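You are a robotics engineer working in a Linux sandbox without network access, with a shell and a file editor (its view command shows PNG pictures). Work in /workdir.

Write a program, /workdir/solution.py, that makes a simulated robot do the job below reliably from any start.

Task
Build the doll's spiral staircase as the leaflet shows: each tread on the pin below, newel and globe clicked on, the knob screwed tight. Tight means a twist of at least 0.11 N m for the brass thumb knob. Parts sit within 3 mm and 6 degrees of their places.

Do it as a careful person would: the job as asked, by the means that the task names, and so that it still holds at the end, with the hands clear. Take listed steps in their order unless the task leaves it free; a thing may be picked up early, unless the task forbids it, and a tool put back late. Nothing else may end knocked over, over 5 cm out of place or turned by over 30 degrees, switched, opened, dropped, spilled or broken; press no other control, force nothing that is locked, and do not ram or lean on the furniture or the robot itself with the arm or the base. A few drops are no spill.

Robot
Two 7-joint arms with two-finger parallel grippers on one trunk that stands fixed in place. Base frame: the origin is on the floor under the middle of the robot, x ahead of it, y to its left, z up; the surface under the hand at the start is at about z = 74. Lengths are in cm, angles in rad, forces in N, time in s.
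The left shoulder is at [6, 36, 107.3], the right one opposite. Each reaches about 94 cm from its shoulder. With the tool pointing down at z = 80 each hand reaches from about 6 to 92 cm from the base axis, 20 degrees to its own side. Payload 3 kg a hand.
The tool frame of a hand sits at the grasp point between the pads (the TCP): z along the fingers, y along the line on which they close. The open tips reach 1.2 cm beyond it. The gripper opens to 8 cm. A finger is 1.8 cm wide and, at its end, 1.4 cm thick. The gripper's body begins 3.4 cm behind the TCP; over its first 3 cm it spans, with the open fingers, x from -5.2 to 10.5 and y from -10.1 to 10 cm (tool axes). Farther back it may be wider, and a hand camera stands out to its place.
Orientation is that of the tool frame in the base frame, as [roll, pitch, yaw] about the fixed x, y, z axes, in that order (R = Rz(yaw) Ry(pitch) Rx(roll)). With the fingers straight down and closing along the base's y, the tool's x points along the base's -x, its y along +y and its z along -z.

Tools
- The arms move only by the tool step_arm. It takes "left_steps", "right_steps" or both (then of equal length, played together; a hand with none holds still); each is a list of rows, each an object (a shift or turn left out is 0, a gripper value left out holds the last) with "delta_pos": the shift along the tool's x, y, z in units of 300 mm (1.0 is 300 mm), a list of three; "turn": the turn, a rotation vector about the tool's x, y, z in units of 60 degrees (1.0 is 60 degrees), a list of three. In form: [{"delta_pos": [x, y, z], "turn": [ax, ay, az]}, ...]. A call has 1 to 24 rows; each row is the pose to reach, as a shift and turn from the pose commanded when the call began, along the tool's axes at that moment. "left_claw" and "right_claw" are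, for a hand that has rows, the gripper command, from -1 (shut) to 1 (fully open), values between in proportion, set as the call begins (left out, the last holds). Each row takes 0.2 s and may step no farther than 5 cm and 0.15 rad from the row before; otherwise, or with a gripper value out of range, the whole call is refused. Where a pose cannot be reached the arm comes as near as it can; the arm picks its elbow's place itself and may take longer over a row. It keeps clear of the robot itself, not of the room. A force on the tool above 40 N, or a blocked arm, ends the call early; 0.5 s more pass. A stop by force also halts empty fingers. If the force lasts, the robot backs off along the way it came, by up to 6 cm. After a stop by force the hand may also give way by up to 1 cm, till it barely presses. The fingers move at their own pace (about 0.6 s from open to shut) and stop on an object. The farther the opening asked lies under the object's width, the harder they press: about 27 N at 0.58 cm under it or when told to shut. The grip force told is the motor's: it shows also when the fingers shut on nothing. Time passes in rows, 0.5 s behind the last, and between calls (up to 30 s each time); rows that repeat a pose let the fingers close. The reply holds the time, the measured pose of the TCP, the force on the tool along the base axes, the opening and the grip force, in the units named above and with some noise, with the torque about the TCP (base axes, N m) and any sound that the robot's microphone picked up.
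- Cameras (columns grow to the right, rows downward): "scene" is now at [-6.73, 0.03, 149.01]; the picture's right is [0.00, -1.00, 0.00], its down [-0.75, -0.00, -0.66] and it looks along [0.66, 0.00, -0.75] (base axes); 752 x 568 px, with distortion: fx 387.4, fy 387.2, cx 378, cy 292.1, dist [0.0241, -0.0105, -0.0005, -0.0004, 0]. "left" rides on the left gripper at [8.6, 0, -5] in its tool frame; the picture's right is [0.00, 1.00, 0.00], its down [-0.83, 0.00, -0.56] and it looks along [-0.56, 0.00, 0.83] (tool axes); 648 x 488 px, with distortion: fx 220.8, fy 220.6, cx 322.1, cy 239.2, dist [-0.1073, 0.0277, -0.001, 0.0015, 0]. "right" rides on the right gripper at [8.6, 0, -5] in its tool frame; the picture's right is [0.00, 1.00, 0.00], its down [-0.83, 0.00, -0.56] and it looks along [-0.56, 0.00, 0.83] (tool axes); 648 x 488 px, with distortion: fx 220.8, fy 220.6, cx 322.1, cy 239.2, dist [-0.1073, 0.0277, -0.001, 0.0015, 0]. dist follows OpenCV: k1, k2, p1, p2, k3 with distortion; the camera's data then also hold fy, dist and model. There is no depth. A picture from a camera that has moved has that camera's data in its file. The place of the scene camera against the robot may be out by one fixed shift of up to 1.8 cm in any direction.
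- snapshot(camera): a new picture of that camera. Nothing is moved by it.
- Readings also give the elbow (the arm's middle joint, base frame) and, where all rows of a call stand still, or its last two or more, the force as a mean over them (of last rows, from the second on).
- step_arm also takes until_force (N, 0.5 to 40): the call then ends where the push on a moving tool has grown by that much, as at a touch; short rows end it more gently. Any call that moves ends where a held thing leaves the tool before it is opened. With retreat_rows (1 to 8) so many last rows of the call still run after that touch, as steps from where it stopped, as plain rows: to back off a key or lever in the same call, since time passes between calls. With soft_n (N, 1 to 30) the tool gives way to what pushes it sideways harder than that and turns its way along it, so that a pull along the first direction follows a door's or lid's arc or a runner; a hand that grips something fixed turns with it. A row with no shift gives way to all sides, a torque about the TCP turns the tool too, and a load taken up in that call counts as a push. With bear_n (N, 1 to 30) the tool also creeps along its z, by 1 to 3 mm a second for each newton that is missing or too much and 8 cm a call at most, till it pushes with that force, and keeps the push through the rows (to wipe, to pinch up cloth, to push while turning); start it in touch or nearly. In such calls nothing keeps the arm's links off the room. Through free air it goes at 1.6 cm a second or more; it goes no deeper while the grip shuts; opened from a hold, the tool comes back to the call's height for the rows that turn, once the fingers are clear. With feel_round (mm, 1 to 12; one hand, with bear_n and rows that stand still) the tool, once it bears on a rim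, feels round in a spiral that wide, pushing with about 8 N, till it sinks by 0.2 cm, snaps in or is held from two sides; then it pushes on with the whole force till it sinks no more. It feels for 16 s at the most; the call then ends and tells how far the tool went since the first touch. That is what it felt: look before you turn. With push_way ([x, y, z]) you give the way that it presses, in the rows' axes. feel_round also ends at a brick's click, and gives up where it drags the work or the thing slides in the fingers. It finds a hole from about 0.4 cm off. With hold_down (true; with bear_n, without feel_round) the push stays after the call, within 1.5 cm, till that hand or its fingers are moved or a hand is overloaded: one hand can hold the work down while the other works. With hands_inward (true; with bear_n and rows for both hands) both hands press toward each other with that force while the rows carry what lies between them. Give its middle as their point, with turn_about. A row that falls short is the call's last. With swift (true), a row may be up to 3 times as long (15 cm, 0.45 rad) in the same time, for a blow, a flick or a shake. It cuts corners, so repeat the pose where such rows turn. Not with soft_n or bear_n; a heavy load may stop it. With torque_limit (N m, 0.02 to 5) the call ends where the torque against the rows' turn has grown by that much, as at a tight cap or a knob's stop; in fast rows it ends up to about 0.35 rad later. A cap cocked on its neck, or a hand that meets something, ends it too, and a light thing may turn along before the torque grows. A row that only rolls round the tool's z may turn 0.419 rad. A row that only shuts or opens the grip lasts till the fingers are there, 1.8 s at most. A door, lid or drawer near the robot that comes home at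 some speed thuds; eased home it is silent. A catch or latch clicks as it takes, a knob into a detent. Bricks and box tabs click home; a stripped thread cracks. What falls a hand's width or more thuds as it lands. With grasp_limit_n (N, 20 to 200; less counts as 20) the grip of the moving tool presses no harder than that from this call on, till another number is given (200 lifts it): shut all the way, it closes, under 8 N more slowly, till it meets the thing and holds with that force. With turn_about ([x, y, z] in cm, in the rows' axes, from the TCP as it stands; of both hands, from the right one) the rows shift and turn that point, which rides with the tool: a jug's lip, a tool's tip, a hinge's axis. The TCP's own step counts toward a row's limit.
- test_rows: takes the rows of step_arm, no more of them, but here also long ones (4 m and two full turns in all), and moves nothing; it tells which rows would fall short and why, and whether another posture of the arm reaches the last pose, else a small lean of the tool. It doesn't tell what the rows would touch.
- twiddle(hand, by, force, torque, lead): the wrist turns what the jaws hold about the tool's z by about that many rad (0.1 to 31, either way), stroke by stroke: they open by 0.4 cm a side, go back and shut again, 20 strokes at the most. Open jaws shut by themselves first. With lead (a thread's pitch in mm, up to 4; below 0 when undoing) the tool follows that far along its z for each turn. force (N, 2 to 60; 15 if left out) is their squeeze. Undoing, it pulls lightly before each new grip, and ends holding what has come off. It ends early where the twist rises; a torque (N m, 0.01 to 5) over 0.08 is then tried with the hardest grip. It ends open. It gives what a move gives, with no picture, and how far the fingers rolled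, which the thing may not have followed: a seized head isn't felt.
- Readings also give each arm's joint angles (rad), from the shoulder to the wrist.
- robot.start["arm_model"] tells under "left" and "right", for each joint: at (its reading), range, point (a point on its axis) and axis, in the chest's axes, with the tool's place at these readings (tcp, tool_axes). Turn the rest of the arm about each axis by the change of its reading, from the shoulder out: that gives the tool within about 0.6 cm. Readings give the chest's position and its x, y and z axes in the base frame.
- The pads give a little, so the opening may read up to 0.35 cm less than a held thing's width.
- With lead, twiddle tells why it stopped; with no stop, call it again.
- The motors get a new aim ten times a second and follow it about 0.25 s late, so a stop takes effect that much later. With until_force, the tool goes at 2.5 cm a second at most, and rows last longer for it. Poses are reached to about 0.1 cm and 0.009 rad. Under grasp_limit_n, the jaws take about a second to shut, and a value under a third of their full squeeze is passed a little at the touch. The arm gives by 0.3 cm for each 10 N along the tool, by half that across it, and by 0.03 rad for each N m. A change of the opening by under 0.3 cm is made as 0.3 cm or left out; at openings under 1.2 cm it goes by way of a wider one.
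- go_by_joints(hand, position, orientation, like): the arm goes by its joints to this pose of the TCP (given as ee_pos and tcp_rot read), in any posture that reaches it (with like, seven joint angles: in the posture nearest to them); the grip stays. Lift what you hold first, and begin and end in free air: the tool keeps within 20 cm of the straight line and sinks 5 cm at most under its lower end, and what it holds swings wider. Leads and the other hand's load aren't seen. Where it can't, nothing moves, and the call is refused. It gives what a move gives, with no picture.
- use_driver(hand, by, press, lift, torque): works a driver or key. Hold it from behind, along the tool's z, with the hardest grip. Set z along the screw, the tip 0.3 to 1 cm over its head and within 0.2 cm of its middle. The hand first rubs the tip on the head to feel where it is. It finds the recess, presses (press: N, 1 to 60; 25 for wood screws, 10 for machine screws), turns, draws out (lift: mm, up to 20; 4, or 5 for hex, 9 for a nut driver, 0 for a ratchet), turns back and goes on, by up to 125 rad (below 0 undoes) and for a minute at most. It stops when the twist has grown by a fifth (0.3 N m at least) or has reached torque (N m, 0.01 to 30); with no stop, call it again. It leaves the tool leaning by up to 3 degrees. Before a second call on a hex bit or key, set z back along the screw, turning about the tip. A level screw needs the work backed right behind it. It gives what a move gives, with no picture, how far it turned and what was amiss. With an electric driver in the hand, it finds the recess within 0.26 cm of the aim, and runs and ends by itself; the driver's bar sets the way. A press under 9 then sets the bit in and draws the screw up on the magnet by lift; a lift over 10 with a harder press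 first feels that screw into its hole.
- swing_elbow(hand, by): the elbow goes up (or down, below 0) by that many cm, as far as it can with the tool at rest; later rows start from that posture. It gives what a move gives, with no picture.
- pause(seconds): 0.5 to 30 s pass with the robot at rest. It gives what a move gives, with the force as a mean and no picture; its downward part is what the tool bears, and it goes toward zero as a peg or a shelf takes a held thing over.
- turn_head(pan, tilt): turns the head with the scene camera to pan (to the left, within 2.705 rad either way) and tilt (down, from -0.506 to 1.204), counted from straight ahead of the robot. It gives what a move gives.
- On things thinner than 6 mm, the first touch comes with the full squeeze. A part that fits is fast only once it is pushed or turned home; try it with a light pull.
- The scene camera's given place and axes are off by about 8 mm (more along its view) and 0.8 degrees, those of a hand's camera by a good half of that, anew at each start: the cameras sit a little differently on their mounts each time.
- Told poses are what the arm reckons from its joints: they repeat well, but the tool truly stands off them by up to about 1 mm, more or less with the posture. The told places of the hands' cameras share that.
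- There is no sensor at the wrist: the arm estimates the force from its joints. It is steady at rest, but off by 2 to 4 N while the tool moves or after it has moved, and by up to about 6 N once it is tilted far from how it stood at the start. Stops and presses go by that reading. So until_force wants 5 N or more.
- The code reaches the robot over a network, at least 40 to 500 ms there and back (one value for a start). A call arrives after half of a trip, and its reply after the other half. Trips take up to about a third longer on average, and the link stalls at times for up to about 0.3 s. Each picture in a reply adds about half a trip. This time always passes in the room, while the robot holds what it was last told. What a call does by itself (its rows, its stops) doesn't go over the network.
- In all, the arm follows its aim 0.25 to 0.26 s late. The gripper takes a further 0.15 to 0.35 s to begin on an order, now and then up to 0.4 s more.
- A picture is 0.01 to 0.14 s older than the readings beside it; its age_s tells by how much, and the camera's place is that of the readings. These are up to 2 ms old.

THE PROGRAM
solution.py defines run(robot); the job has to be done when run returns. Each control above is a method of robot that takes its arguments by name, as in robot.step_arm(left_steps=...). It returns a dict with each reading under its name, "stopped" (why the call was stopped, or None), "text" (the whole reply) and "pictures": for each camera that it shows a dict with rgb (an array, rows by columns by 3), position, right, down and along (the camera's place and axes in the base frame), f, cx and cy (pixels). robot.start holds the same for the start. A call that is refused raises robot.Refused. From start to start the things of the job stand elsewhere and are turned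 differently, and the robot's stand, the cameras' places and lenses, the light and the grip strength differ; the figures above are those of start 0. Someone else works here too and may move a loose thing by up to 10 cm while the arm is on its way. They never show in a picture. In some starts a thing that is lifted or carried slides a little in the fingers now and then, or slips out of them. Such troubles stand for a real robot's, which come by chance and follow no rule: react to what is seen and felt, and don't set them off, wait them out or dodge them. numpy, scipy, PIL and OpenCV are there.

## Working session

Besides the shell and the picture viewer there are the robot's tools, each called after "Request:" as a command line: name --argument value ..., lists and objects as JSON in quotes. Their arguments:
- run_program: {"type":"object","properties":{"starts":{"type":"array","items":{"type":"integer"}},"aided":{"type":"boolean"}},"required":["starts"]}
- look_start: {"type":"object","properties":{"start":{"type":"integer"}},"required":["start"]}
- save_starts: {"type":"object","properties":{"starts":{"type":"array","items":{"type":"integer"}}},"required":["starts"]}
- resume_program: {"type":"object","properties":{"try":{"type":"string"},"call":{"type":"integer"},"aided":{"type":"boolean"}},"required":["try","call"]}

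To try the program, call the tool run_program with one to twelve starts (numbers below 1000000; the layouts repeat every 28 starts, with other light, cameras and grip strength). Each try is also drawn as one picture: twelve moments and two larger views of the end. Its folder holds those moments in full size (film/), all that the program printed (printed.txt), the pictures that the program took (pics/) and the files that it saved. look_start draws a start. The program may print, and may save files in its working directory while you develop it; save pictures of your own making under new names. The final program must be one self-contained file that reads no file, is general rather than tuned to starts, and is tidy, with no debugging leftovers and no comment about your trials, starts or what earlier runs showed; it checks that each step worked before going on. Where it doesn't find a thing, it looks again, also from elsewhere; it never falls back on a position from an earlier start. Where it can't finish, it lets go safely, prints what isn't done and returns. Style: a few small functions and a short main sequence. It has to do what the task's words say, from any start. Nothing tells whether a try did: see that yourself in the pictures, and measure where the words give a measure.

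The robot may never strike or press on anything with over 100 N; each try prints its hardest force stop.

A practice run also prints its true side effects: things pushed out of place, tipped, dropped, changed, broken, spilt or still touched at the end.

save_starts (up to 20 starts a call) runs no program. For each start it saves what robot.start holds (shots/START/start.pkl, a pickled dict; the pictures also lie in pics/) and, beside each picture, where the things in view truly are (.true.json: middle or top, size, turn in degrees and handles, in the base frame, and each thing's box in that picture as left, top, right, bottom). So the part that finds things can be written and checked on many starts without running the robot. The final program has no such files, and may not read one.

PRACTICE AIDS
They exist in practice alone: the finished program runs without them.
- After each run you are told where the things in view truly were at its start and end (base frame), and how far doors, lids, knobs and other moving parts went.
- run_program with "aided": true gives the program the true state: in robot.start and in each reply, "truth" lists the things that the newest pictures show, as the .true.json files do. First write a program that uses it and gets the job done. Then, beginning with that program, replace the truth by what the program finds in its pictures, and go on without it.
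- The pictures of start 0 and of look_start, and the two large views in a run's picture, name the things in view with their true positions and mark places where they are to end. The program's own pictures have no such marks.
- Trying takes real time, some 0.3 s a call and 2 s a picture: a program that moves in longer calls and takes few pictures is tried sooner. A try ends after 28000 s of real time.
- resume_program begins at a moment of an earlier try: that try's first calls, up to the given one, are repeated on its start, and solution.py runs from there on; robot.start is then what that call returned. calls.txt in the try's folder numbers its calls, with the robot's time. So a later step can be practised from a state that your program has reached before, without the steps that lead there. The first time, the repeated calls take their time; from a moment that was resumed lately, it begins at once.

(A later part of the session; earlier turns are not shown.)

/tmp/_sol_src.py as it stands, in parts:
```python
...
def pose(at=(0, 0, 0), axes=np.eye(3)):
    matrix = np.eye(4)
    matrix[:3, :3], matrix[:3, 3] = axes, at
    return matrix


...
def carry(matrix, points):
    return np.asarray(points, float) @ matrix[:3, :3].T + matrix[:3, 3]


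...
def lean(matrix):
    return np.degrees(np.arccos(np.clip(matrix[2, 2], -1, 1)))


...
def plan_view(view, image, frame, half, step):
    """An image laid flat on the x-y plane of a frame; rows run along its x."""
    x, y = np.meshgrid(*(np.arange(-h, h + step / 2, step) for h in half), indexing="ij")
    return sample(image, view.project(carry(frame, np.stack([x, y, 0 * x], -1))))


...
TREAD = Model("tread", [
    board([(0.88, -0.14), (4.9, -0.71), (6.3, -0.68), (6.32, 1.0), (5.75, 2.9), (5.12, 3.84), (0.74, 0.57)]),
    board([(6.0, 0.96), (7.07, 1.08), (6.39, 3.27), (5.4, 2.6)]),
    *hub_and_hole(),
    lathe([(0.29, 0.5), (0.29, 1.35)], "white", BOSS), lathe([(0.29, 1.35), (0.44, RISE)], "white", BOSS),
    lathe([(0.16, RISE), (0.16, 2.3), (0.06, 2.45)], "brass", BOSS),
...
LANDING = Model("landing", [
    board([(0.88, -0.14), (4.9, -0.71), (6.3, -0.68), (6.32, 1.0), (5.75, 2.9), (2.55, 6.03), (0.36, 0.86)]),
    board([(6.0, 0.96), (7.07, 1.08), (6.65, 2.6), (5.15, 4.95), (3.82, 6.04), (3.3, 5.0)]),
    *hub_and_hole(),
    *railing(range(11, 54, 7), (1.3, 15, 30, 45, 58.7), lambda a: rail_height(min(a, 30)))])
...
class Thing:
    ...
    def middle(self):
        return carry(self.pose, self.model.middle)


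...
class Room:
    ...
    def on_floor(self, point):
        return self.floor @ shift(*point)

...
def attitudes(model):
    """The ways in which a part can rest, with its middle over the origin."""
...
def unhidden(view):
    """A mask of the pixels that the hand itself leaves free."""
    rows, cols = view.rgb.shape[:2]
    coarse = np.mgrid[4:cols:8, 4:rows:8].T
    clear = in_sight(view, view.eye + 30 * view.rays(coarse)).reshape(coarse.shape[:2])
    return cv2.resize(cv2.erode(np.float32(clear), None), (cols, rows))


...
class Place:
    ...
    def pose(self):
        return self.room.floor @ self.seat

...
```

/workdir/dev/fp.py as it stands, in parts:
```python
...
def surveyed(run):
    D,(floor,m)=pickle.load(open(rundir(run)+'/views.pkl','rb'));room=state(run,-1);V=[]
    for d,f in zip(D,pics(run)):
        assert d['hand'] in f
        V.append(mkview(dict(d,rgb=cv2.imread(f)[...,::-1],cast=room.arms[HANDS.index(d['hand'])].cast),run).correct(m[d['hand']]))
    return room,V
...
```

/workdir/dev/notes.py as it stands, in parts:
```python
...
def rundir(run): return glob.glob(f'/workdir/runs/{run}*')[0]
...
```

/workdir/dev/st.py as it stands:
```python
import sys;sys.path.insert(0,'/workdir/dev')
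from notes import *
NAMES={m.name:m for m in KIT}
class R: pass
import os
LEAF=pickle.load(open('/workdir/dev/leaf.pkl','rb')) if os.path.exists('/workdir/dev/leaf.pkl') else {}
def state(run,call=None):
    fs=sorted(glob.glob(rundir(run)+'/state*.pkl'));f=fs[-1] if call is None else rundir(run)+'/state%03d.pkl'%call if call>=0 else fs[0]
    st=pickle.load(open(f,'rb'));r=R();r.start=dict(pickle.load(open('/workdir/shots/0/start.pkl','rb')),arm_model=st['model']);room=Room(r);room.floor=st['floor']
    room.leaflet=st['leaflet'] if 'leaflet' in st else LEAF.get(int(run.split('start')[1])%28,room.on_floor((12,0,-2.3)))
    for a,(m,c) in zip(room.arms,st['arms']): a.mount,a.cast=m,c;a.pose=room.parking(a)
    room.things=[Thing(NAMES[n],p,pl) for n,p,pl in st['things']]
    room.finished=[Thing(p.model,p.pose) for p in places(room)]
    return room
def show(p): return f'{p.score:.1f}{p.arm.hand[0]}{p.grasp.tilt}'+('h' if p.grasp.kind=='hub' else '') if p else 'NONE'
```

```bash
cd /workdir; cat dev/fallen.py; cat > /tmp/t2.py <<'EOF'
import sys;sys.path.insert(0,'/workdir/dev')
from st import *
for m in (TREAD,LANDING):
    seen=[]
    for r in attitudes(m):
        d=tuple((r[2,:3]).round(2))
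        if d not in seen: seen.append(d);print(m.name,'up in part frame',d,'lean',round(lean(r)),'height',carry(r,m.points)[:,2].max().round(1))
for run in ('033_start105','033_start90','033_start96'):
    print(run,[f.split('/')[-1] for f in sorted(glob.glob(rundir(run)+'/state*.pkl'))])
    room=state(run)
    for t in room.things:
        if not t.placed: print(t.model.name,t.middle.round(1),t.pose[2,:3].round(2))
EOF
python /tmp/t2.py; grep -A25 "TROUBLE c557" runs/033_start96/printed.txt | cut -c1-220
```

```text
"""plans for fallen parts: python fallen.py LAYOUT MODEL LEAN"""
import sys;sys.path.insert(0,'/workdir/dev')
from t9 import *
L,name,ln=int(sys.argv[1]),sys.argv[2],float(sys.argv[3]);model={m.name:m for m in KIT}[name]
room=mkroom(L);steps=list(places(room));room.finished=[Thing(p.model,p.pose) for p in steps]
k=[p.model for p in steps].index(model);place=steps[k];rng=np.random.default_rng(L)
for p in steps[:k]:
    if p.loose(): t=p.loose()[0];t.pose,t.placed=p.pose,True
    else: room.things.append(Thing(p.model,p.pose,True))
base=[t for t in room.things if t.model is not model or t.placed]
spots=[carry(room.floor,(x,y,0)) for x,y in ((-15,-4),(-14,14),(-24,8),(-3,-20),(-4,4),(-12,-30))]
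for spot in spots[::int(os.environ.get('EVERY',1))]:
  out=[]
  for h in range(10,360,90):
    at=pose(spot)@about('z',h)@about('y',ln)@pose(-model.middle);at=next(grounded(room,model,at));th=Thing(model,at);room.things=[Thing(t.model,t.pose,t.placed) for t in base]+[th]
    gap=cKDTree(np.concatenate([t.cloud for t in base]+[room.fixtures()])).query(th.cloud)[0].min()
    if gap<.3: out.append('-');continue
    out.append(do(room,place,''))
    for t in base: pass
  print(name,ln,spot[:2].round(),'gap %.1f'%gap,' '.join(out),flush=True)
tread up in part frame (np.float64(0.0), np.float64(0.0), np.float64(1.0)) lean 0 height 7.5
tread up in part frame (np.float64(0.41), np.float64(0.48), np.float64(-0.78)) lean 141 height 6.0
tread up in part frame (np.float64(-0.91), np.float64(0.4), np.float64(0.07)) lean 86 height 7.1
tread up in part frame (np.float64(-0.01), np.float64(0.42), np.float64(-0.91)) lean 155 height 7.0
tread up in part frame (np.float64(-0.06), np.float64(0.99), np.float64(-0.14)) lean 98 height 4.6
tread up in part frame (np.float64(0.45), np.float64(-0.88), np.float64(-0.13)) lean 97 height 4.6
tread up in part frame (np.float64(0.18), np.float64(0.85), np.float64(-0.49)) lean 120 height 5.8
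tread up in part frame (np.float64(-0.37), np.float64(-0.93), np.float64(-0.0)) lean 90 height 6.4
tread up in part frame (np.float64(-0.73), np.float64(0.68), np.float64(-0.0)) lean 90 height 6.0
tread up in part frame (np.float64(-0.95), np.float64(-0.31), np.float64(0.0)) lean 90 height 8.0
landing up in part frame (np.float64(0.0), np.float64(0.0), np.float64(1.0)) lean 0 height 7.5
landing up in part frame (np.float64(0.41), np.float64(0.48), np.float64(-0.78)) lean 141 height 6.3
landing up in part frame (np.float64(-0.91), np.float64(0.4), np.float64(0.07)) lean 86 height 7.1
landing up in part frame (np.float64(-0.06), np.float64(0.99), np.float64(-0.14)) lean 98 height 6.9
landing up in part frame (np.float64(-0.01), np.float64(0.42), np.float64(-0.91)) lean 155 height 8.0
landing up in part frame (np.float64(0.84), np.float64(-0.53), np.float64(-0.13)) lean 98 height 6.8
landing up in part frame (np.float64(-0.73), np.float64(0.68), np.float64(0.0)) lean 90 height 7.3
landing up in part frame (np.float64(-0.13), np.float64(-0.99), np.float64(0.0)) lean 90 height 7.4
landing up in part frame (np.float64(-0.0), np.float64(0.0), np.float64(-1.0)) lean 180 height 7.5
landing up in part frame (np.float64(-0.88), np.float64(-0.48), np.float64(0.0)) lean 90 height 8.0
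033_start105 ['state045.pkl', 'state095.pkl', 'state125.pkl', 'state166.pkl', 'state194.pkl', 'state225.pkl', 'state252.pkl', 'state283.pkl', 'state315.pkl', 'state344.pkl', 'state428.pkl', 'state461.pkl', 'state491.pkl']
knob [52.7 -5.2 75.6] [0.53 0.09 0.84]
collar [56.8 -0.3 76. ] [ 0. -0.  1.]
tread [ 79.1 -26.6  78.7] [-0. -0.  1.]
landing [ 79.2 -43.4  78.7] [-0. -0.  1.]
tread [69.1 13.5 75.8] [ 0.47 -0.87 -0.12]
033_start90 ['state049.pkl', 'state078.pkl', 'state106.pkl', 'state341.pkl', 'state387.pkl', 'state415.pkl', 'state444.pkl', 'state533.pkl', 'state563.pkl', 'state594.pkl', 'state624.pkl', 'state654.pkl', 'state685.pkl', 'state718.pkl']
knob [ 42.8 -22.6  75.4] [-0.  0.  1.]
collar [ 45.6 -16.1  76. ] [-0.  0.  1.]
landing [ 74.6 -51.1  78.6] [-0.  0.  1.]
tread [77.1 20.2 75.3] [ 0.44 -0.87 -0.23]
033_start96 ['state075.pkl', 'state170.pkl', 'state205.pkl', 'state306.pkl', 'state347.pkl', 'state400.pkl', 'state428.pkl', 'state464.pkl', 'state496.pkl', 'state546.pkl', 'state631.pkl', 'state677.pkl', 'state705.pkl', 'state735.pkl', 'state843.pkl', 'state880.pkl', 'state910.pkl', 'state938.pkl']
   TROUBLE c557 the tread has slipped out of the fingers
the tread has slipped out of the fingers; looking again
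STOCK c598 lacks [] kno[62.8, -12.0, 76.3] col[63.1, 3.6, 76.0] tre[69.3, -26.6, 78.8] tre[59.5, -26.6, 78.8] tre[63.9, 17.4, 78.7] tre[62.3, -36.7, 78.7] tre[86.6, 25.2, 78.8] lan[81.3, -48.6, 78.6]L9
PLAN c598 tread z9.6 left rail 65 score 2.14 from [65.7 14.5 75. ] lean 0 (2s)
[83] c603 refit tread at [65.57 14.38 75.01] [-0. -0. 96.] d [-0.11 -0.12 -0.01] [-0. -0. -0.] q 0.62
[84] c605 refit tread at [65.59 14.36 74.98] [-0.1 -0.1 96. ] d [ 0.02 -0.01 -0.02] [-0.1 -0.1 -0. ] q 0.60
   SWING 610 off [ 0.02 -0.   -0.02  0.    0.01 -0.01 -0.  ] q2 0.26 dt 2.8
   SWING 611 off [ 0.01 -0.   -0.01 -0.    0.01  0.01 -0.  ] q2 0.64 dt 2.8
   REFUSED 611 go_by_joints it found no way there; nothing moved
[85] c616 hold tread d [0.17 0.26 0.11] [ 0.7  0.  -1.9] q 0.54 w [1.51, 3.31, 20.88, -0.9, 1.3, 1.4] g 0.36
   FLOOR c616 [75.27 -7.95] -0.0
[86] c616 look_at_guide rod at [76.07 -7.91 98.67] [ 0.  0. -0.] d [ 0.01  0.04 -0.01] [0. 0. 0.] q 0.74
[87] c620 hold tread d [-0.05  0.07  0.05] [-0.2  0.1 -0.6] q 0.48 w [0.73, -0.07, 20.36, -0.2, 0.4, 0.1] g 0.36
[88] c624 hold tread d [ 0.17 -0.03 -0.03] [ 0.7 -0.3  0.4] q 0.41 w [0.87, 0.01, 9.61, 0.3, -0.6, 0.5] g 0.36
[89] c630 refit tread at [76.06 -7.92 86.1 ] [0.1 2.3 0.8] d [-0.02 -0.    0.07] [0.1 2.3 0.8] q 0.47
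STATE call 631 time 1306.1
PLAN c631 tread z11.2 STOPOVER tread right rail 15 score 2.24 from [ 68.7 -23.2  75. ] lean 0 (23s)
[90] c636 refit tread at [ 68.7  -23.2   75.04] [   0.4   -0.4 -104.7] d [0.04 0.02 0.02] [ 0.4 -0.4  0.3] q 0.56
[91] c638 refit tread at [ 68.71 -23.2   75.04] [   0.4   -0.7 -104.7] d [ 0.01 -0.01 -0.01] [ 0.  -0.3  0. ] q 0.57
[92] c644 hold tread d [ 0.13  0.08 -0.  ] [-0.4 -0.2 -1.4] q 0.60 w [-16.67, 14.63, 0.59, -0.8, 0.5, 46.1] g 0.36
[93] c650 refit tread at [58.66  6.81 75.04] [ 0.2  0.6 45.4] d [ 0.04 -0.03  0.01] [0.2 0.6 0.4] q 0.56
PLAN c650 tread z11.2 right rail 65 score 2.24 from [58.7  6.8 75. ] lean 1 (2s)
[94] c653 refit tread at [58.63  6.79 75.03] [-0.  -0.2 45. ] d [-0.03 -0.02 -0.01] [-0.2 -0.8 -0.4] q 0.63
[95] c655 refit tread at [58.64  6.79 75.02] [-0.  -0.2 44.9] d [ 0.01  0.   -0.01] [ 0.  -0.  -0.1] q 0.61
[96] c663 hold tread d [-0.03  0.05  0.1 ] [ 0.8 -0.6 -0.6] q 0.53 w [-0.19, 3.5, 20.67, 0.3, 0.7, 30.9] g 0.36
[97] c663 look_at_guide rod at [76.17 -7.8  98.67] [ 0.  0. -0.] d [ 0.11  0.15 -0.  ] [ 0.  0. -0.] q 0.64
```

```bash
cd /workdir; grep -n "knob" runs/033_start101/printed.txt | cut -c1-200 | head -24; cat dev/notes.py
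```

```text
4:PLAN c45 topiary z0.0 STOPOVER knob right waist 42 score 0.10 from [84.5  4.8 75. ] lean 0 (15s)
7:[1] c52 refit knob at [84.36  4.88 76.92] [ 75.2 160.5  77.8] d [-0.  0. -0.] [-0.4 -0.  -0.3] q 0.70
8:[2] c52 refit knob at [84.36  4.88 76.92] [ 75.2 160.5  77.8] d [-0.  0. -0.] [-0.4 -0.  -0.3] q 0.70
226:   TROUBLE c583 the fingers cannot get at the knob
227:the fingers cannot get at the knob; looking again
229:PLAN c618 knob z22.0 STOPOVER knob left waist 45 score 0.30 from [84.5  4.8 75. ] lean 0 (10s)
232:[124] c624 refit knob at [84.52  4.85 77.01] [152.6  88.4  46.7] d [ 0. -0. -0.] [0.  0.4 0.5] q 0.80
233:[125] c624 refit knob at [84.52  4.85 77.01] [152.6  88.4  46.7] d [ 0. -0. -0.] [0.  0.4 0.5] q 0.77
234:   TROUBLE c624 the fingers cannot get at the knob
235:the fingers cannot get at the knob; looking again
237:   TROUBLE c658 the fingers cannot get at the knob
238:the fingers cannot get at the knob; looking again
241:   TROUBLE c693 the fingers cannot get at the knob
242:the fingers cannot get at the knob; looking again
244:PLAN c727 knob z22.0 STOPOVER knob left waist 45 score 0.32 from [84.5  4.8 75. ] lean 0 (10s)
245:[126] c732 refit knob at [84.49  4.86 76.98] [154.5  84.   51.9] d [ 0. -0.  0.] [ 0.1  0.1 -0.9] q 0.76
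246:[127] c732 refit knob at [84.49  4.86 76.98] [154.5  84.   51.9] d [ 0. -0.  0.] [ 0.1  0.1 -0.9] q 0.77
247:   TROUBLE c732 the fingers cannot get at the knob
248:the fingers cannot get at the knob; looking again
250:   TROUBLE c766 the fingers cannot get at the knob
251:the fingers cannot get at the knob; looking again
253:PLAN c800 knob z22.0 STOPOVER knob left waist 45 score 0.37 from [84.5  4.9 75. ] lean 0 (10s)
254:[128] c805 refit knob at [84.49  4.87 76.94] [124.1 124.6  46.9] d [-0.  0.  0.] [-0.1 -0.3 -0.4] q 0.76
255:[129] c805 refit knob at [84.49  4.87 76.94] [124.1 124.6  46.9] d [-0.  0.  0.] [-0.1 -0.3 -0.4] q 0.76
import sys;sys.path.insert(0,'/workdir/dev')
from data import *
ALL={m.name:m for m in globals().copy().values() if isinstance(m,Model)}
def rundir(run): return glob.glob(f'/workdir/runs/{run}*')[0]
import functools
@functools.cache
def picmap(run):
    P=sorted((f for f in glob.glob(rundir(run)+'/pics/*.png') if '/000_' not in f),key=lambda f:int(f.split('/')[-1].split('_')[0]))
    C=[int(l.split()[0]) for l in open(rundir(run)+'/calls.txt') if 'snapshot' in l]
    return dict(zip(C[::-1],P[::-1]))
def mkview(d,run):
    v=View.__new__(View);v.__dict__.update(d)
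    v.rgb=np.float32(d['rgb'] if 'rgb' in d else cv2.imread(picmap(run)[d['key']])[...,::-1]);return v.balance(d['cast'])
def load(run,n):
    N=pickle.load(open(rundir(run)+f'/note{n:03d}.pkl','rb'));N['views']=[mkview(d,run) for d in N['views']];return N
if __name__=='__main__':
    ims=[];L=[];full='-f' in sys.argv;a=[x for x in sys.argv[1:] if x[0]!='-'];size=320 if '-s' in sys.argv else 400
    for n in a[1:]:
        for n in (range(int(n.split(':')[0]),int(n.split(':')[1])+1) if ':' in n else [int(n)]):
            N=load(a[0],n)
            for v in N['views'][-1:] if '-l' in sys.argv else N['views']:
                if full:
                    im=np.uint8(v.rgb).copy();P=outline(v,ALL[N['model']],N['at'])[0]
                    for q in v.project(carry(N['at'],P))[::3]: im[np.clip(int(q[1]+.5),0,487),np.clip(int(q[0]+.5),0,647)]=(0,255,0)
                    ims.append(im[::-1,::-1][70:])
                else: ims.append(overlay(v,ALL[N['model']],N['at'],size,pad=20 if '-w' in sys.argv else 8))
                L.append(f"{n} {N['tag']} {N['quality']:.2f}")
    mont(ims,min(len(ims),3 if full else (6 if size==320 else 5)),labels=L)
```

```bash
cd /workdir; python dev/notes.py 033_start101 -s -w 1 124 126 128 && cp /tmp/a.png /tmp/b.png; python dev/notes.py 033_start101 -f 1 124
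```

```text
(no output)
```

View /tmp/b.png

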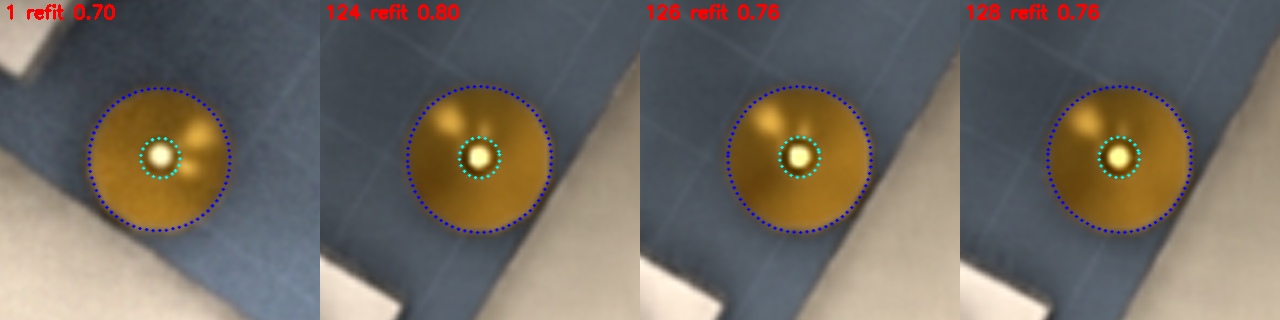

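View /tmp/a.png

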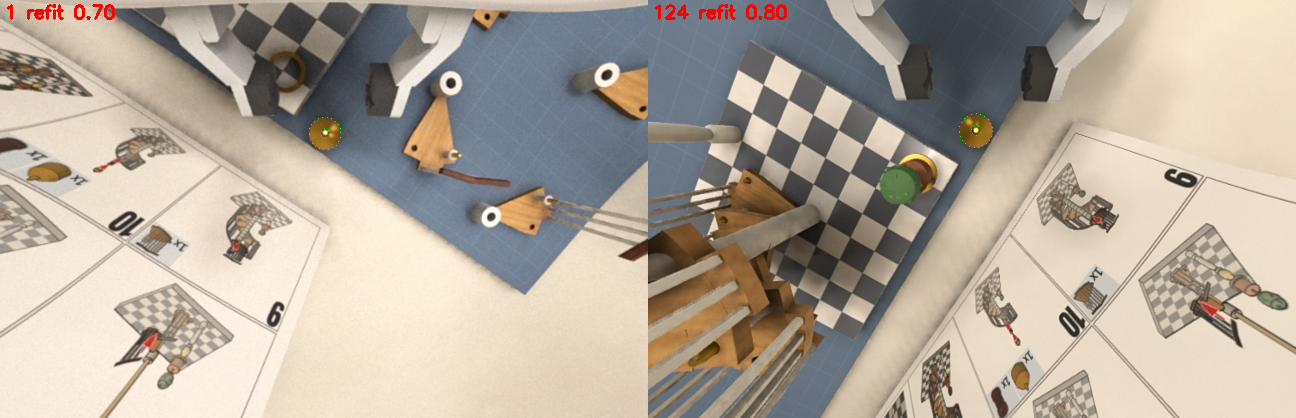

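```bash
cd /workdir; grep -n "globe\|STOP" runs/033_start114/printed.txt | cut -c1-170 | grep -v "STOCK\|looking again" | sed -n 1,22p; echo; grep -n "globe\|STOCK" runs/033_start90/printed.txt | sed 's/ tre\[[^]]*\]L\?[0-9]*//g' | cut -c1-190 | grep -v "looking again" | awk '!/^[0-9]*:\[/ || !s[substr($0,index($0," c"),30)]++' | head -50; echo;  grep -n "globe\|topiary\|STOCK" runs/033_start96/printed.txt | sed 's/ tre\[[^]]*\]L\?[0-9]*//g' | cut -c1-190 | grep -v "looking again" | awk '!/^[0-9]*:\[/ || !s[substr($0,index($0," c"),30)]++' | head -40
```

```text
4:PLAN c49 topiary z0.0 STOPOVER topiary right waist 15 score 2.18 from [ 66.4 -29.1  75. ] lean 0 (7s)
9:   STOP 66 step_arm stopped in row 14 (right
27:   STOP 118 step_arm stopped in row 13 (left 
31:PLAN c126 globe z6.3 STOPOVER tread right rail 45 score 2.10 from [52.8 23.2 75. ] lean 0 (9s)
38:PLAN c147 globe z6.3 right ball 0 score 0.14 from [43.8 10.8 74.7] lean 75 (7s)
45:[20] c164 refit globe at [43.78 10.72 74.81] [-33.1 -74.3  45.3] d [ 0. -0.  0.] [-0.5 -0.3 -0.1] q 0.67
46:[21] c164 refit globe at [43.78 10.72 74.81] [-33.1 -74.3  45.3] d [ 0. -0.  0.] [-0.5 -0.3 -0.1] q 0.78
47:[22] c166 refit globe at [43.74 10.67 74.77] [-38.8 -67.1  32.7] d [ 0.   -0.01  0.01] [-0.  -0.9 -0.7] q 0.69
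48:   STOP 167 step_arm stopped in row 8 (right 
49:   TROUBLE c167 the fingers met something on the way to the globe
52:   TROUBLE c216 the fingers cannot get at the globe
55:   TROUBLE c262 the fingers cannot get at the globe
60:   TROUBLE c310 the fingers cannot get at the globe
63:   TROUBLE c356 the fingers cannot get at the globe
66:PLAN c402 globe z6.3 left ball 0 score 0.08 from [43.8 10.8 74.7] lean 76 (6s)
71:[23] c417 refit globe at [43.76 10.69 74.83] [-39.4 -72.6  42.5] d [ 0.  0. -0.] [-0.2  0.3  0.1] q 0.71
72:[24] c417 refit globe at [43.76 10.69 74.83] [-39.4 -72.6  42.5] d [ 0.  0. -0.] [-0.2  0.3  0.1] q 0.78
73:[25] c419 refit globe at [43.75 10.67 74.81] [-41.3 -70.3  19.7] d [0.   0.01 0.01] [ 2.9 -2.2 -0.1] q 0.69
74:   STOP 420 step_arm stopped in row 10 (left 
75:   TROUBLE c420 the fingers met something on the way to the globe
78:   TROUBLE c467 the fingers cannot get at the globe
80:   TROUBLE c467 the globe could not be put in its place

1:STOCK c48 lacks [] kno[42.8, -22.5, 75.4] top[66.3, -42.2, 77.6] col[45.6, -16.1, 76.0] new[48.8, -13.6, 78.5] glo[42.9, 0.7, 75.0] lan[74.6, -51.2, 78.6]
25:PLAN c106 globe z6.3 right waist 0 score 1.48 from [42.9  0.7 74.1] lean 0 (1s)
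30:[12] c123 refit globe at [43.51  1.23 74.88] [ 55.1 -63.3 -39.9] d [-0. -0.  0.] [ 1.3  1.  -0.3] q 0.68
32:PLAN c123 globe z6.3 STOPOVER tread right rail 30 score 2.10 from [52.   7.1 75. ] lean 0 (7s)
40:   TROUBLE c143 the fingers cannot get at the globe
42:STOCK c190 lacks [] kno[42.8, -22.6, 75.4] col[45.6, -16.1, 76.0] glo[42.9, 0.6, 75.0]L86 lan[74.6, -51.1, 78.7]
43:PLAN c190 globe z6.3 STOPOVER globe left ball 0 score 0.19 from [43.6  1.2 74.9] lean 86 (9s)
48:[18] c206 refit globe at [43.52  1.26 74.88] [ 58.2 -62.7 -42.6] d [-0.  0. -0.] [-0.5 -0.3  0.3] q 0.61
50:[20] c208 refit globe at [43.52  1.26 74.89] [ 58.4 -63.  -43.8] d [-0.  0.  0.] [-0.6 -0.9  0.1] q 0.63
51:[21] c213 hold globe d [-0.02 -0.02  0.  ] [-0. -0.  0.] q 0.51 w [-15.5, 6.05, 1.22, -60.2, -60.9, -47.6] g 1.68
53:[22] c219 refit globe at [49.85 -7.05 75.68] [-60.3 -60.3 -32.4] d [-0.1  -0.07  0.02] [-0.4  1.   0.1] q 0.72
55:PLAN c219 globe z6.3 right waist 90 score 0.58 from [49.8 -7.1 75.7] lean 85 (14s)
62:[24] c238 refit globe at [49.77 -7.02 75.81] [-65.8 -54.   -3.4] d [ 0. -0.  0.] [-0.5  0.5  0.1] q 0.78
64:[26] c240 refit globe at [49.77 -7.03 75.79] [-66.3 -52.3   1.8] d [0. 0. 0.] [-0.2 -0.1  0.3] q 0.76
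67:[27] c250 hold globe d [-0.14 -0.03  0.  ] [ 0.  0. -0.] q 0.58 w [-6.17, 5.24, 7.68, -0.0, -0.0, -30.0] g 1.53
70:[29] c254 hold globe d [ 0. -0.  0.] [-0.  0. -0.] q 0.59 w [-7.66, 2.56, 6.16, -0.1, -0.1, -30.0] g 1.53
71:[30] c259 refit globe at [ 57.61 -10.35  82.63] [ -0.   -0.  -29.9] d [ 0.04 -0.11 -0.06] [-0. -0. -0.] q 0.75
73:   TROUBLE c259 the globe does not sit right yet
76:STOCK c306 lacks [] glo[57.7, -10.4, 83.8]L4 kno[42.8, -22.6, 75.4] col[45.6, -16.1, 76.0] lan[74.6, -51.1, 78.6]
77:PLAN c306 globe z6.3 right waist 0 score 2.02 from [ 57.8 -10.4  82.8] lean 4 (2s)
82:[32] c322 refit globe at [ 57.73 -10.44  82.83] [-2.2 -4.  -2.1] d [ 0.   -0.02 -0.  ] [-1.  -0.2 -1.1] q 0.74
84:[34] c324 refit globe at [ 57.73 -10.42  82.82] [-1.2 -3.8 -1.1] d [ 0.  0. -0.] [-0.  -0.2  1. ] q 0.73
86:[35] c330 hold globe d [-0.   -0.01 -0.04] [ 0. -0. -0.] q 0.53 w [-10.04, 0.67, 7.88, -0.1, 0.2, -49.9] g 1.53
89:[37] c334 hold globe d [-0.   -0.01  0.03] [-0. -0.  0.] q 0.56 w [-7.65, 2.63, 6.47, 0.0, 0.1, -49.9] g 1.53
134:STOCK c503 lacks [] kno[42.8, -22.6, 75.4] col[45.6, -16.1, 76.0] lan[74.6, -51.1, 78.6]
214:STOCK c761 lacks [] kno[42.8, -22.5, 75.4] col[45.6, -16.1, 76.0] lan[74.6, -51.2, 78.6]
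217:STOCK c803 lacks [] kno[42.8, -22.5, 75.4] col[45.6, -16.1, 76.0] lan[74.6, -51.1, 78.6]
220:STOCK c845 lacks [] kno[42.8, -22.6, 75.4] col[45.6, -16.1, 76.0] lan[74.6, -51.1, 78.6]
223:STOCK c887 lacks [] kno[42.8, -22.5, 75.4] col[45.6, -16.1, 76.0] lan[74.6, -51.1, 78.6]
226:STOCK c929 lacks [] kno[42.8, -22.6, 75.4] col[45.6, -16.1, 76.0] lan[74.6, -51.2, 78.6]
230:STOCK c973 lacks [] kno[42.8, -22.6, 75.4] col[45.6, -16.1, 76.0] lan[74.6, -51.1, 78.6]
235:SUMMARY t 2179.6 calls 976 | c143 the fingers cannot get at the globe | c259 the globe does not sit right yet | c456 the tread has slipped out of the fingers | c718 the fingers cannot ge

1:STOCK c74 lacks [] new[58.8, -8.5, 78.5] top[61.5, -46.7, 77.6] col[63.1, 3.6, 76.1] glo[52.8, -13.0, 75.0] kno[62.8, -12.0, 76.3] lan[81.3, -48.5, 78.5]L9
4:PLAN c75 topiary z0.0 STOPOVER topiary right waist 30 score 1.41 from [ 61.5 -46.7  75. ] lean 0 (13s)
5:[1] c80 refit topiary at [ 61.46 -46.73  75.13] [ 0.  -0.   4.9] d [-0.05 -0.03  0.11] [ 0.  0. -0.] q 0.67
6:[2] c82 refit topiary at [ 61.47 -46.75  75.14] [ 0.  -0.   4.9] d [ 0.01 -0.02  0.01] [ 0. -0.  0.] q 0.68
11:[3] c92 hold topiary d [-0.99 -0.02 -0.87] [  0.  -17.3   0. ] q 0.46 w [-0.95, 23.17, 0.84, -11.0, 13.3, 40.0] g 2.22
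13:[4] c98 refit topiary at [75.6  16.11 75.03] [-0.  0. 40.] d [0.18 0.05 0.  ] [-0.  0.  0.] q 0.06
14:   TROUBLE c98 the topiary is not where it should be
19:STOCK c144 lacks [] new[58.8, -8.5, 78.5] top[76.6, 16.6, 77.6] kno[62.8, -12.0, 76.3] glo[52.8, -13.0, 75.0] col[63.1, 3.6, 76.0] lan[81.3, -48.5, 78.6]L9
20:PLAN c144 topiary z0.0 left waist -30 score 1.41 from [76.6 16.6 75. ] lean 0 (2s)
21:[5] c150 refit topiary at [76.47 16.69 75.06] [ 0.  -0.  -0.5] d [-0.09  0.04  0.03] [-0. -0.  0.] q 0.59
22:[6] c152 refit topiary at [76.47 16.69 75.06] [-0.  -0.  -0.5] d [0. 0. 0.] [-0. -0.  0.] q 0.53
25:[7] c160 hold topiary d [0.01 0.05 0.02] [ 0.4 -0.  -0.2] q 0.42 w [9.32, 9.79, 1.12, -0.5, 0.5, 130.1] g 2.25
27:[9] c164 hold topiary d [-0.    0.03  0.  ] [-0.3  0.   0.2] q 0.30 w [6.98, 7.82, 0.11, 0.2, -0.3, 130.1] g 2.25
28:[10] c169 refit topiary at [82.53 -0.28 76.46] [ -0.    0.  130.1] d [ 0.11 -0.11 -0.08] [-0.  0.  0.] q 0.59
44:PLAN c205 globe z6.3 right waist 0 score 2.03 from [ 52.8 -13.   74.1] lean 0 (1s)
49:[18] c221 refit globe at [ 52.85 -13.02  74.16] [-0.  -0.   7.1] d [-0.   -0.    0.01] [-0. -0.  0.] q 0.66
51:[20] c223 refit globe at [ 52.84 -13.02  74.14] [-0.  -0.   4.6] d [ 0. -0.  0.] [-0. -0.  0.] q 0.66
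53:   TROUBLE c224 the fingers met something on the way to the globe
55:STOCK c268 lacks [] kno[62.8, -12.1, 76.3] glo[52.9, -13.0, 75.0] col[63.1, 3.6, 76.0] lan[81.3, -48.6, 78.6]L9
56:PLAN c268 globe z6.3 right waist 0 score 1.99 from [ 52.9 -13.   74.1] lean 0 (1s)
63:[21] c285 refit globe at [ 52.84 -13.03  74.14] [-0. -0.  9.] d [-0.  0.  0.] [-0. -0. -0.] q 0.69
65:[23] c287 refit globe at [ 52.84 -13.03  74.14] [-0. -0.  8.] d [-0. -0.  0.] [-0. -0. -0.] q 0.68
68:[24] c295 hold globe d [-0.    0.01  0.07] [-0. -0. -0.] q 0.69 w [-9.65, 0.28, 7.77, 0.1, 0.1, -39.7] g 1.5
70:[26] c299 hold globe d [0.   0.01 0.  ] [ 0. -0. -0.] q 0.71 w [-7.75, 2.63, 6.36, -0.1, -0.2, -39.7] g 1.5
173:STOCK c598 lacks [] kno[62.8, -12.0, 76.3] col[63.1, 3.6, 76.0] lan[81.3, -48.6, 78.6]L9
234:STOCK c799 lacks [] kno[62.8, -12.0, 76.3] col[63.1, 3.7, 76.0] lan[81.3, -48.6, 78.6]L9
305:SUMMARY t 2086.4 calls 952 | c98 the topiary is not where it should be | c224 the fingers met something on the way to the globe | c557 the tread has slipped out of the fingers | c611 ref
```

```bash
cd /workdir; python - <<'EOF'
import numpy as np
for run,cs in (('033_start114',(165,167,168,418,420,421)),('033_start96',(222,224,225,286,288,289))):
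    for l in open(f'/workdir/runs/{run}/joints.txt'):
        r=eval(l)
        if r[0] in cs: print(run,r[0],[ (x[0],x[1],x[3]) for x in r[1:] if x[0][0]<60])
EOF
grep -n "^ *167\|^ *224" runs/033_start114/calls.txt runs/033_start96/calls.txt | cut -c1-300; python dev/notes.py 033_start114 -f -l 20 22 25;cp /tmp/a.png /tmp/b.png;  python dev/notes.py 033_start96 -f -l 18 20 23; python -c "
import cv2,numpy as np
cv2.imwrite('/tmp/a.png',np.vstack([cv2.imread('/tmp/b.png'),cv2.imread('/tmp/a.png')]))"
```

```text
033_start114 165 [([43.29, 11.69, 78.72], [-2.983, -0.197, 2.993], [-1.9, -1.5, -1.6])]
033_start114 167 [([43.14, 11.43, 76.76], [-2.99, -0.258, 2.908], [-4.6, -1.1, 3.3])]
033_start114 168 [([43.25, 11.34, 76.78], [-2.99, -0.258, 2.899], [-2.6, -0.3, -0.7])]
033_start114 418 [([43.35, 11.6, 78.73], [-3.002, -0.171, 2.906], [0.2, 0.6, 1.5])]
033_start114 420 [([43.1, 11.07, 76.17], [3.11, -0.145, 2.878], [0.5, 0.1, 1.0])]
033_start114 421 [([43.12, 11.09, 76.17], [3.112, -0.145, 2.88], [0.7, 0.1, 0.1])]
033_start96 222 [([52.82, -13.0, 78.57], [-3.136, 0.002, -3.014], [-1.7, 0.5, -2.8])]
033_start96 224 [([52.87, -13.04, 76.15], [-3.134, 0.002, -3.053], [-1.5, 0.5, -0.5])]
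033_start96 225 [([52.87, -13.03, 76.15], [-3.136, 0.002, -3.053], [-1.4, 0.4, -0.7])]
033_start96 286 [([52.76, -12.99, 78.84], [-3.141, -0.005, -2.986], [-1.4, 2.3, 0.2])]
033_start96 288 [([52.83, -13.0, 76.16], [-3.14, 0.002, -2.998], [-5.6, 0.3, 5.7])]
033_start96 289 [([52.9, -12.95, 76.15], [-3.137, 0.007, -3.0], [-0.4, -2.0, 5.4])]
runs/033_start114/calls.txt:167:167 364.9 s step_arm
runs/033_start114/calls.txt:224:224 487.6 s snapshot
runs/033_start96/calls.txt:167:167 360.0 s snapshot
runs/033_start96/calls.txt:224:224 460.4 s step_arm
```

View /tmp/a.png

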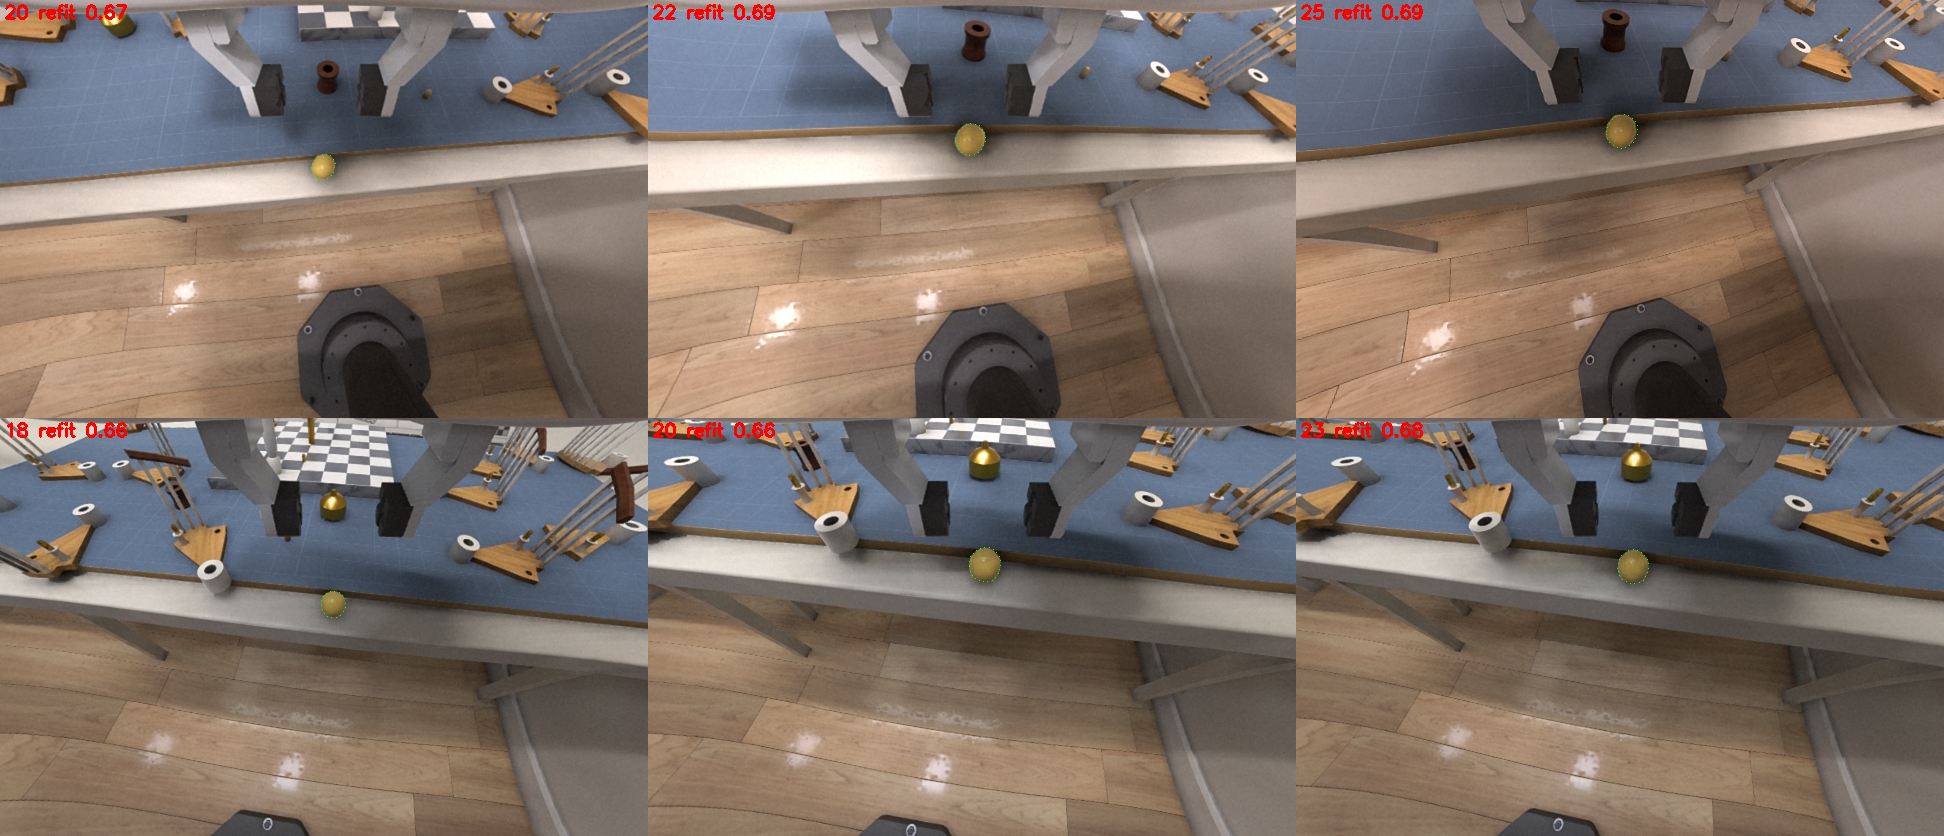

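```bash
cd /workdir; cat > /tmp/m1.py <<'EOF'
import sys;sys.path.insert(0,'/workdir/dev')
from fp import *
for run in sys.argv[1:]:
    room,V=surveyed(run);f=room.on_floor((-5,0,-1.4));step=.05
    W=np.array([plan_view(v,unhidden(v),f,(24,44),step) for v in V])
    x,y=np.meshgrid(np.arange(-24,24.01,step),np.arange(-44,44.01,step),indexing='ij');P=carry(f,np.stack([x,y,0*x],-1))
    W/=np.array([np.sum((P-v.eye)**2,-1)**3 for v in V])
    B=np.array([plan_view(v,np.log(v.smooth[...,2]+3)-np.log(v.smooth[...,0]+3),f,(24,44),step) for v in V])
    b=(B*W).sum(0)/(W.sum(0)+1e-20)>0.08
    def edge(a,sl,off,rev):
        out=[]
        for s in sl:
            m=a[:,s].mean(1);m=m[::-1] if rev else m;k=np.argmax(m>.4);out.append(round((len(m)-1-k if rev else k)*step+off,2))
        return out
    print(run,room.floor[:2,3].round(1),'front',edge(b,[slice(200,500),slice(700,1000),slice(1200,1500)],-29,0),'back',edge(b,[slice(200,500),slice(1200,1500)],-29,1),'right',edge(b.T,[slice(200,700)],-44,0),'left',edge(b.T,[slice(200,700)],-44,1),flush=True)
EOF
(OMP_NUM_THREADS=1 python /tmp/m1.py 033_start96 033_start114 033_start90 033_start101 032_start79;OMP_NUM_THREADS=1 python /tmp/m1.py 033_start88 033_start97 033_start105 032_start87)
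```

```text
033_start96 [75.5 -7.9] front [np.float64(-21.3), np.float64(-21.3), np.float64(-21.3)] back [np.float64(10.4), np.float64(10.35)] right [np.float64(-38.85)] left [np.float64(38.8)]
033_start114 [65.4  2. ] front [np.float64(-21.2), np.float64(-21.3), np.float64(-21.3)] back [np.float64(10.35), np.float64(10.35)] right [np.float64(-38.85)] left [np.float64(38.85)]
033_start90 [ 65.4 -13. ] front [np.float64(-21.3), np.float64(-21.3), np.float64(-21.35)] back [np.float64(10.4), np.float64(10.3)] right [np.float64(-38.85)] left [np.float64(38.8)]
033_start101 [75.5 -8. ] front [np.float64(-21.3), np.float64(-21.3), np.float64(-21.3)] back [np.float64(10.3), np.float64(10.45)] right [np.float64(-38.75)] left [np.float64(38.8)]
032_start79 [55.4  1.9] front [np.float64(-21.25), np.float64(-21.3), np.float64(-21.3)] back [np.float64(10.4), np.float64(10.3)] right [np.float64(-38.9)] left [np.float64(38.85)]
033_start88 [70.4 -8. ] front [np.float64(-21.25), np.float64(-21.3), np.float64(-21.3)] back [np.float64(9.95), np.float64(10.35)] right [np.float64(-38.8)] left [np.float64(38.8)]
033_start97 [75.4 -3. ] front [np.float64(-21.25), np.float64(-21.3), np.float64(-21.3)] back [np.float64(10.4), np.float64(10.3)] right [np.float64(-38.8)] left [np.float64(38.8)]
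033_start105 [75.5 -8. ] front [np.float64(-21.3), np.float64(-21.3), np.float64(-21.3)] back [np.float64(10.4), np.float64(10.35)] right [np.float64(-38.85)] left [np.float64(38.8)]
032_start87 [55.4  7. ] front [np.float64(-21.3), np.float64(-21.3), np.float64(-21.3)] back [np.float64(10.35), np.float64(10.35)] right [np.float64(-38.85)] left [np.float64(38.85)]
```

```bash
cd /workdir; sed -n 7,13p runs/033_start96/printed.txt | cut -c1-150; grep -B12 "TROUBLE c750" runs/033_start96/printed.txt | cut -c1-170; N=$(grep -B3 "TROUBLE c750" runs/033_start96/printed.txt | grep hold | sed 's/\].*//;s/\[//'); python dev/notes.py 033_start96 -s -w 3 4 $N
```

```text
   SWING 87 off [-0.02 -0.    0.02  0.   -0.01 -0.    0.01] q2 0.36 dt 2.1
   SWING 88 off [-0.01  0.    0.01 -0.   -0.01  0.    0.  ] q2 0.53 dt 2.2
   SWING 89 off [-0.01  0.    0.02 -0.   -0.01  0.    0.01] q2 0.70 dt 2.1
   SWING 90 off [-0.03  0.01  0.05 -0.01 -0.05  0.01  0.02] q2 0.88 dt 2.2
[3] c92 hold topiary d [-0.99 -0.02 -0.87] [  0.  -17.3   0. ] q 0.46 w [-0.95, 23.17, 0.84, -11.0, 13.3, 40.0] g 2.22
   STOP 93 step_arm stopped in row 14 (right
[4] c98 refit topiary at [75.6  16.11 75.03] [-0.  0. 40.] d [0.18 0.05 0.  ] [-0.  0.  0.] q 0.06
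[111] c721 look_at_guide rod at [76.14 -7.87 98.67] [-0.  -0.   0.1] d [-0.09  0.06 -0.01] [-0. -0.  0.] q 0.73
[112] c725 hold tread d [-0.01  0.02  0.03] [-0.1  0.  -0.1] q 0.53 w [0.7, 0.03, 20.39, -0.2, -0.0, 90.0] g 0.38
[113] c728 hold tread d [ 0.04  0.1  -0.03] [-0.7  0.  -0.5] q 0.37 w [0.75, 0.0, 14.39, -0.7, -0.3, 90.5] g 0.38
[114] c734 refit tread at [76.14 -7.91 90.92] [-2.4  0.1 90.5] d [ 0.   -0.05  0.1 ] [-2.4  0.1  0.5] q 0.43
STATE call 735 time 1526.5
PLAN c735 tread z16.0 left rail 30 score 1.72 from [89.4 27.1 75. ] lean 0 (1s)
   SWING 736 off [ 0.03  0.   -0.04 -0.    0.02  0.01 -0.01] q2 0.35 dt 3.3
   SWING 737 off [ 0.01 -0.   -0.01  0.    0.   -0.    0.  ] q2 0.29 dt 2.5
[115] c742 refit tread at [89.35 27.1  75.02] [   0.2    0.  -171.2] d [-0.09 -0.   -0.02] [0.2 0.  0. ] q 0.53
[116] c744 refit tread at [89.36 27.12 74.96] [   0.4   -0.1 -171.1] d [ 0.02  0.02 -0.06] [ 0.1 -0.1  0.1] q 0.52
[117] c750 hold tread d [ 0.   -0.19 -0.35] [3.3 0.3 0.3] q 0.53 w [-2.51, -1.01, 21.01, -2.0, -2.3, 121.5] g 0.32
[118] c750 look_at_guide rod at [76.22 -7.91 98.67] [ 0.  -0.   0.1] d [-0.01  0.02 -0.01] [ 0. -0. -0.] q 0.52
   TROUBLE c750 the tread sits too far askew in the fingers
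```

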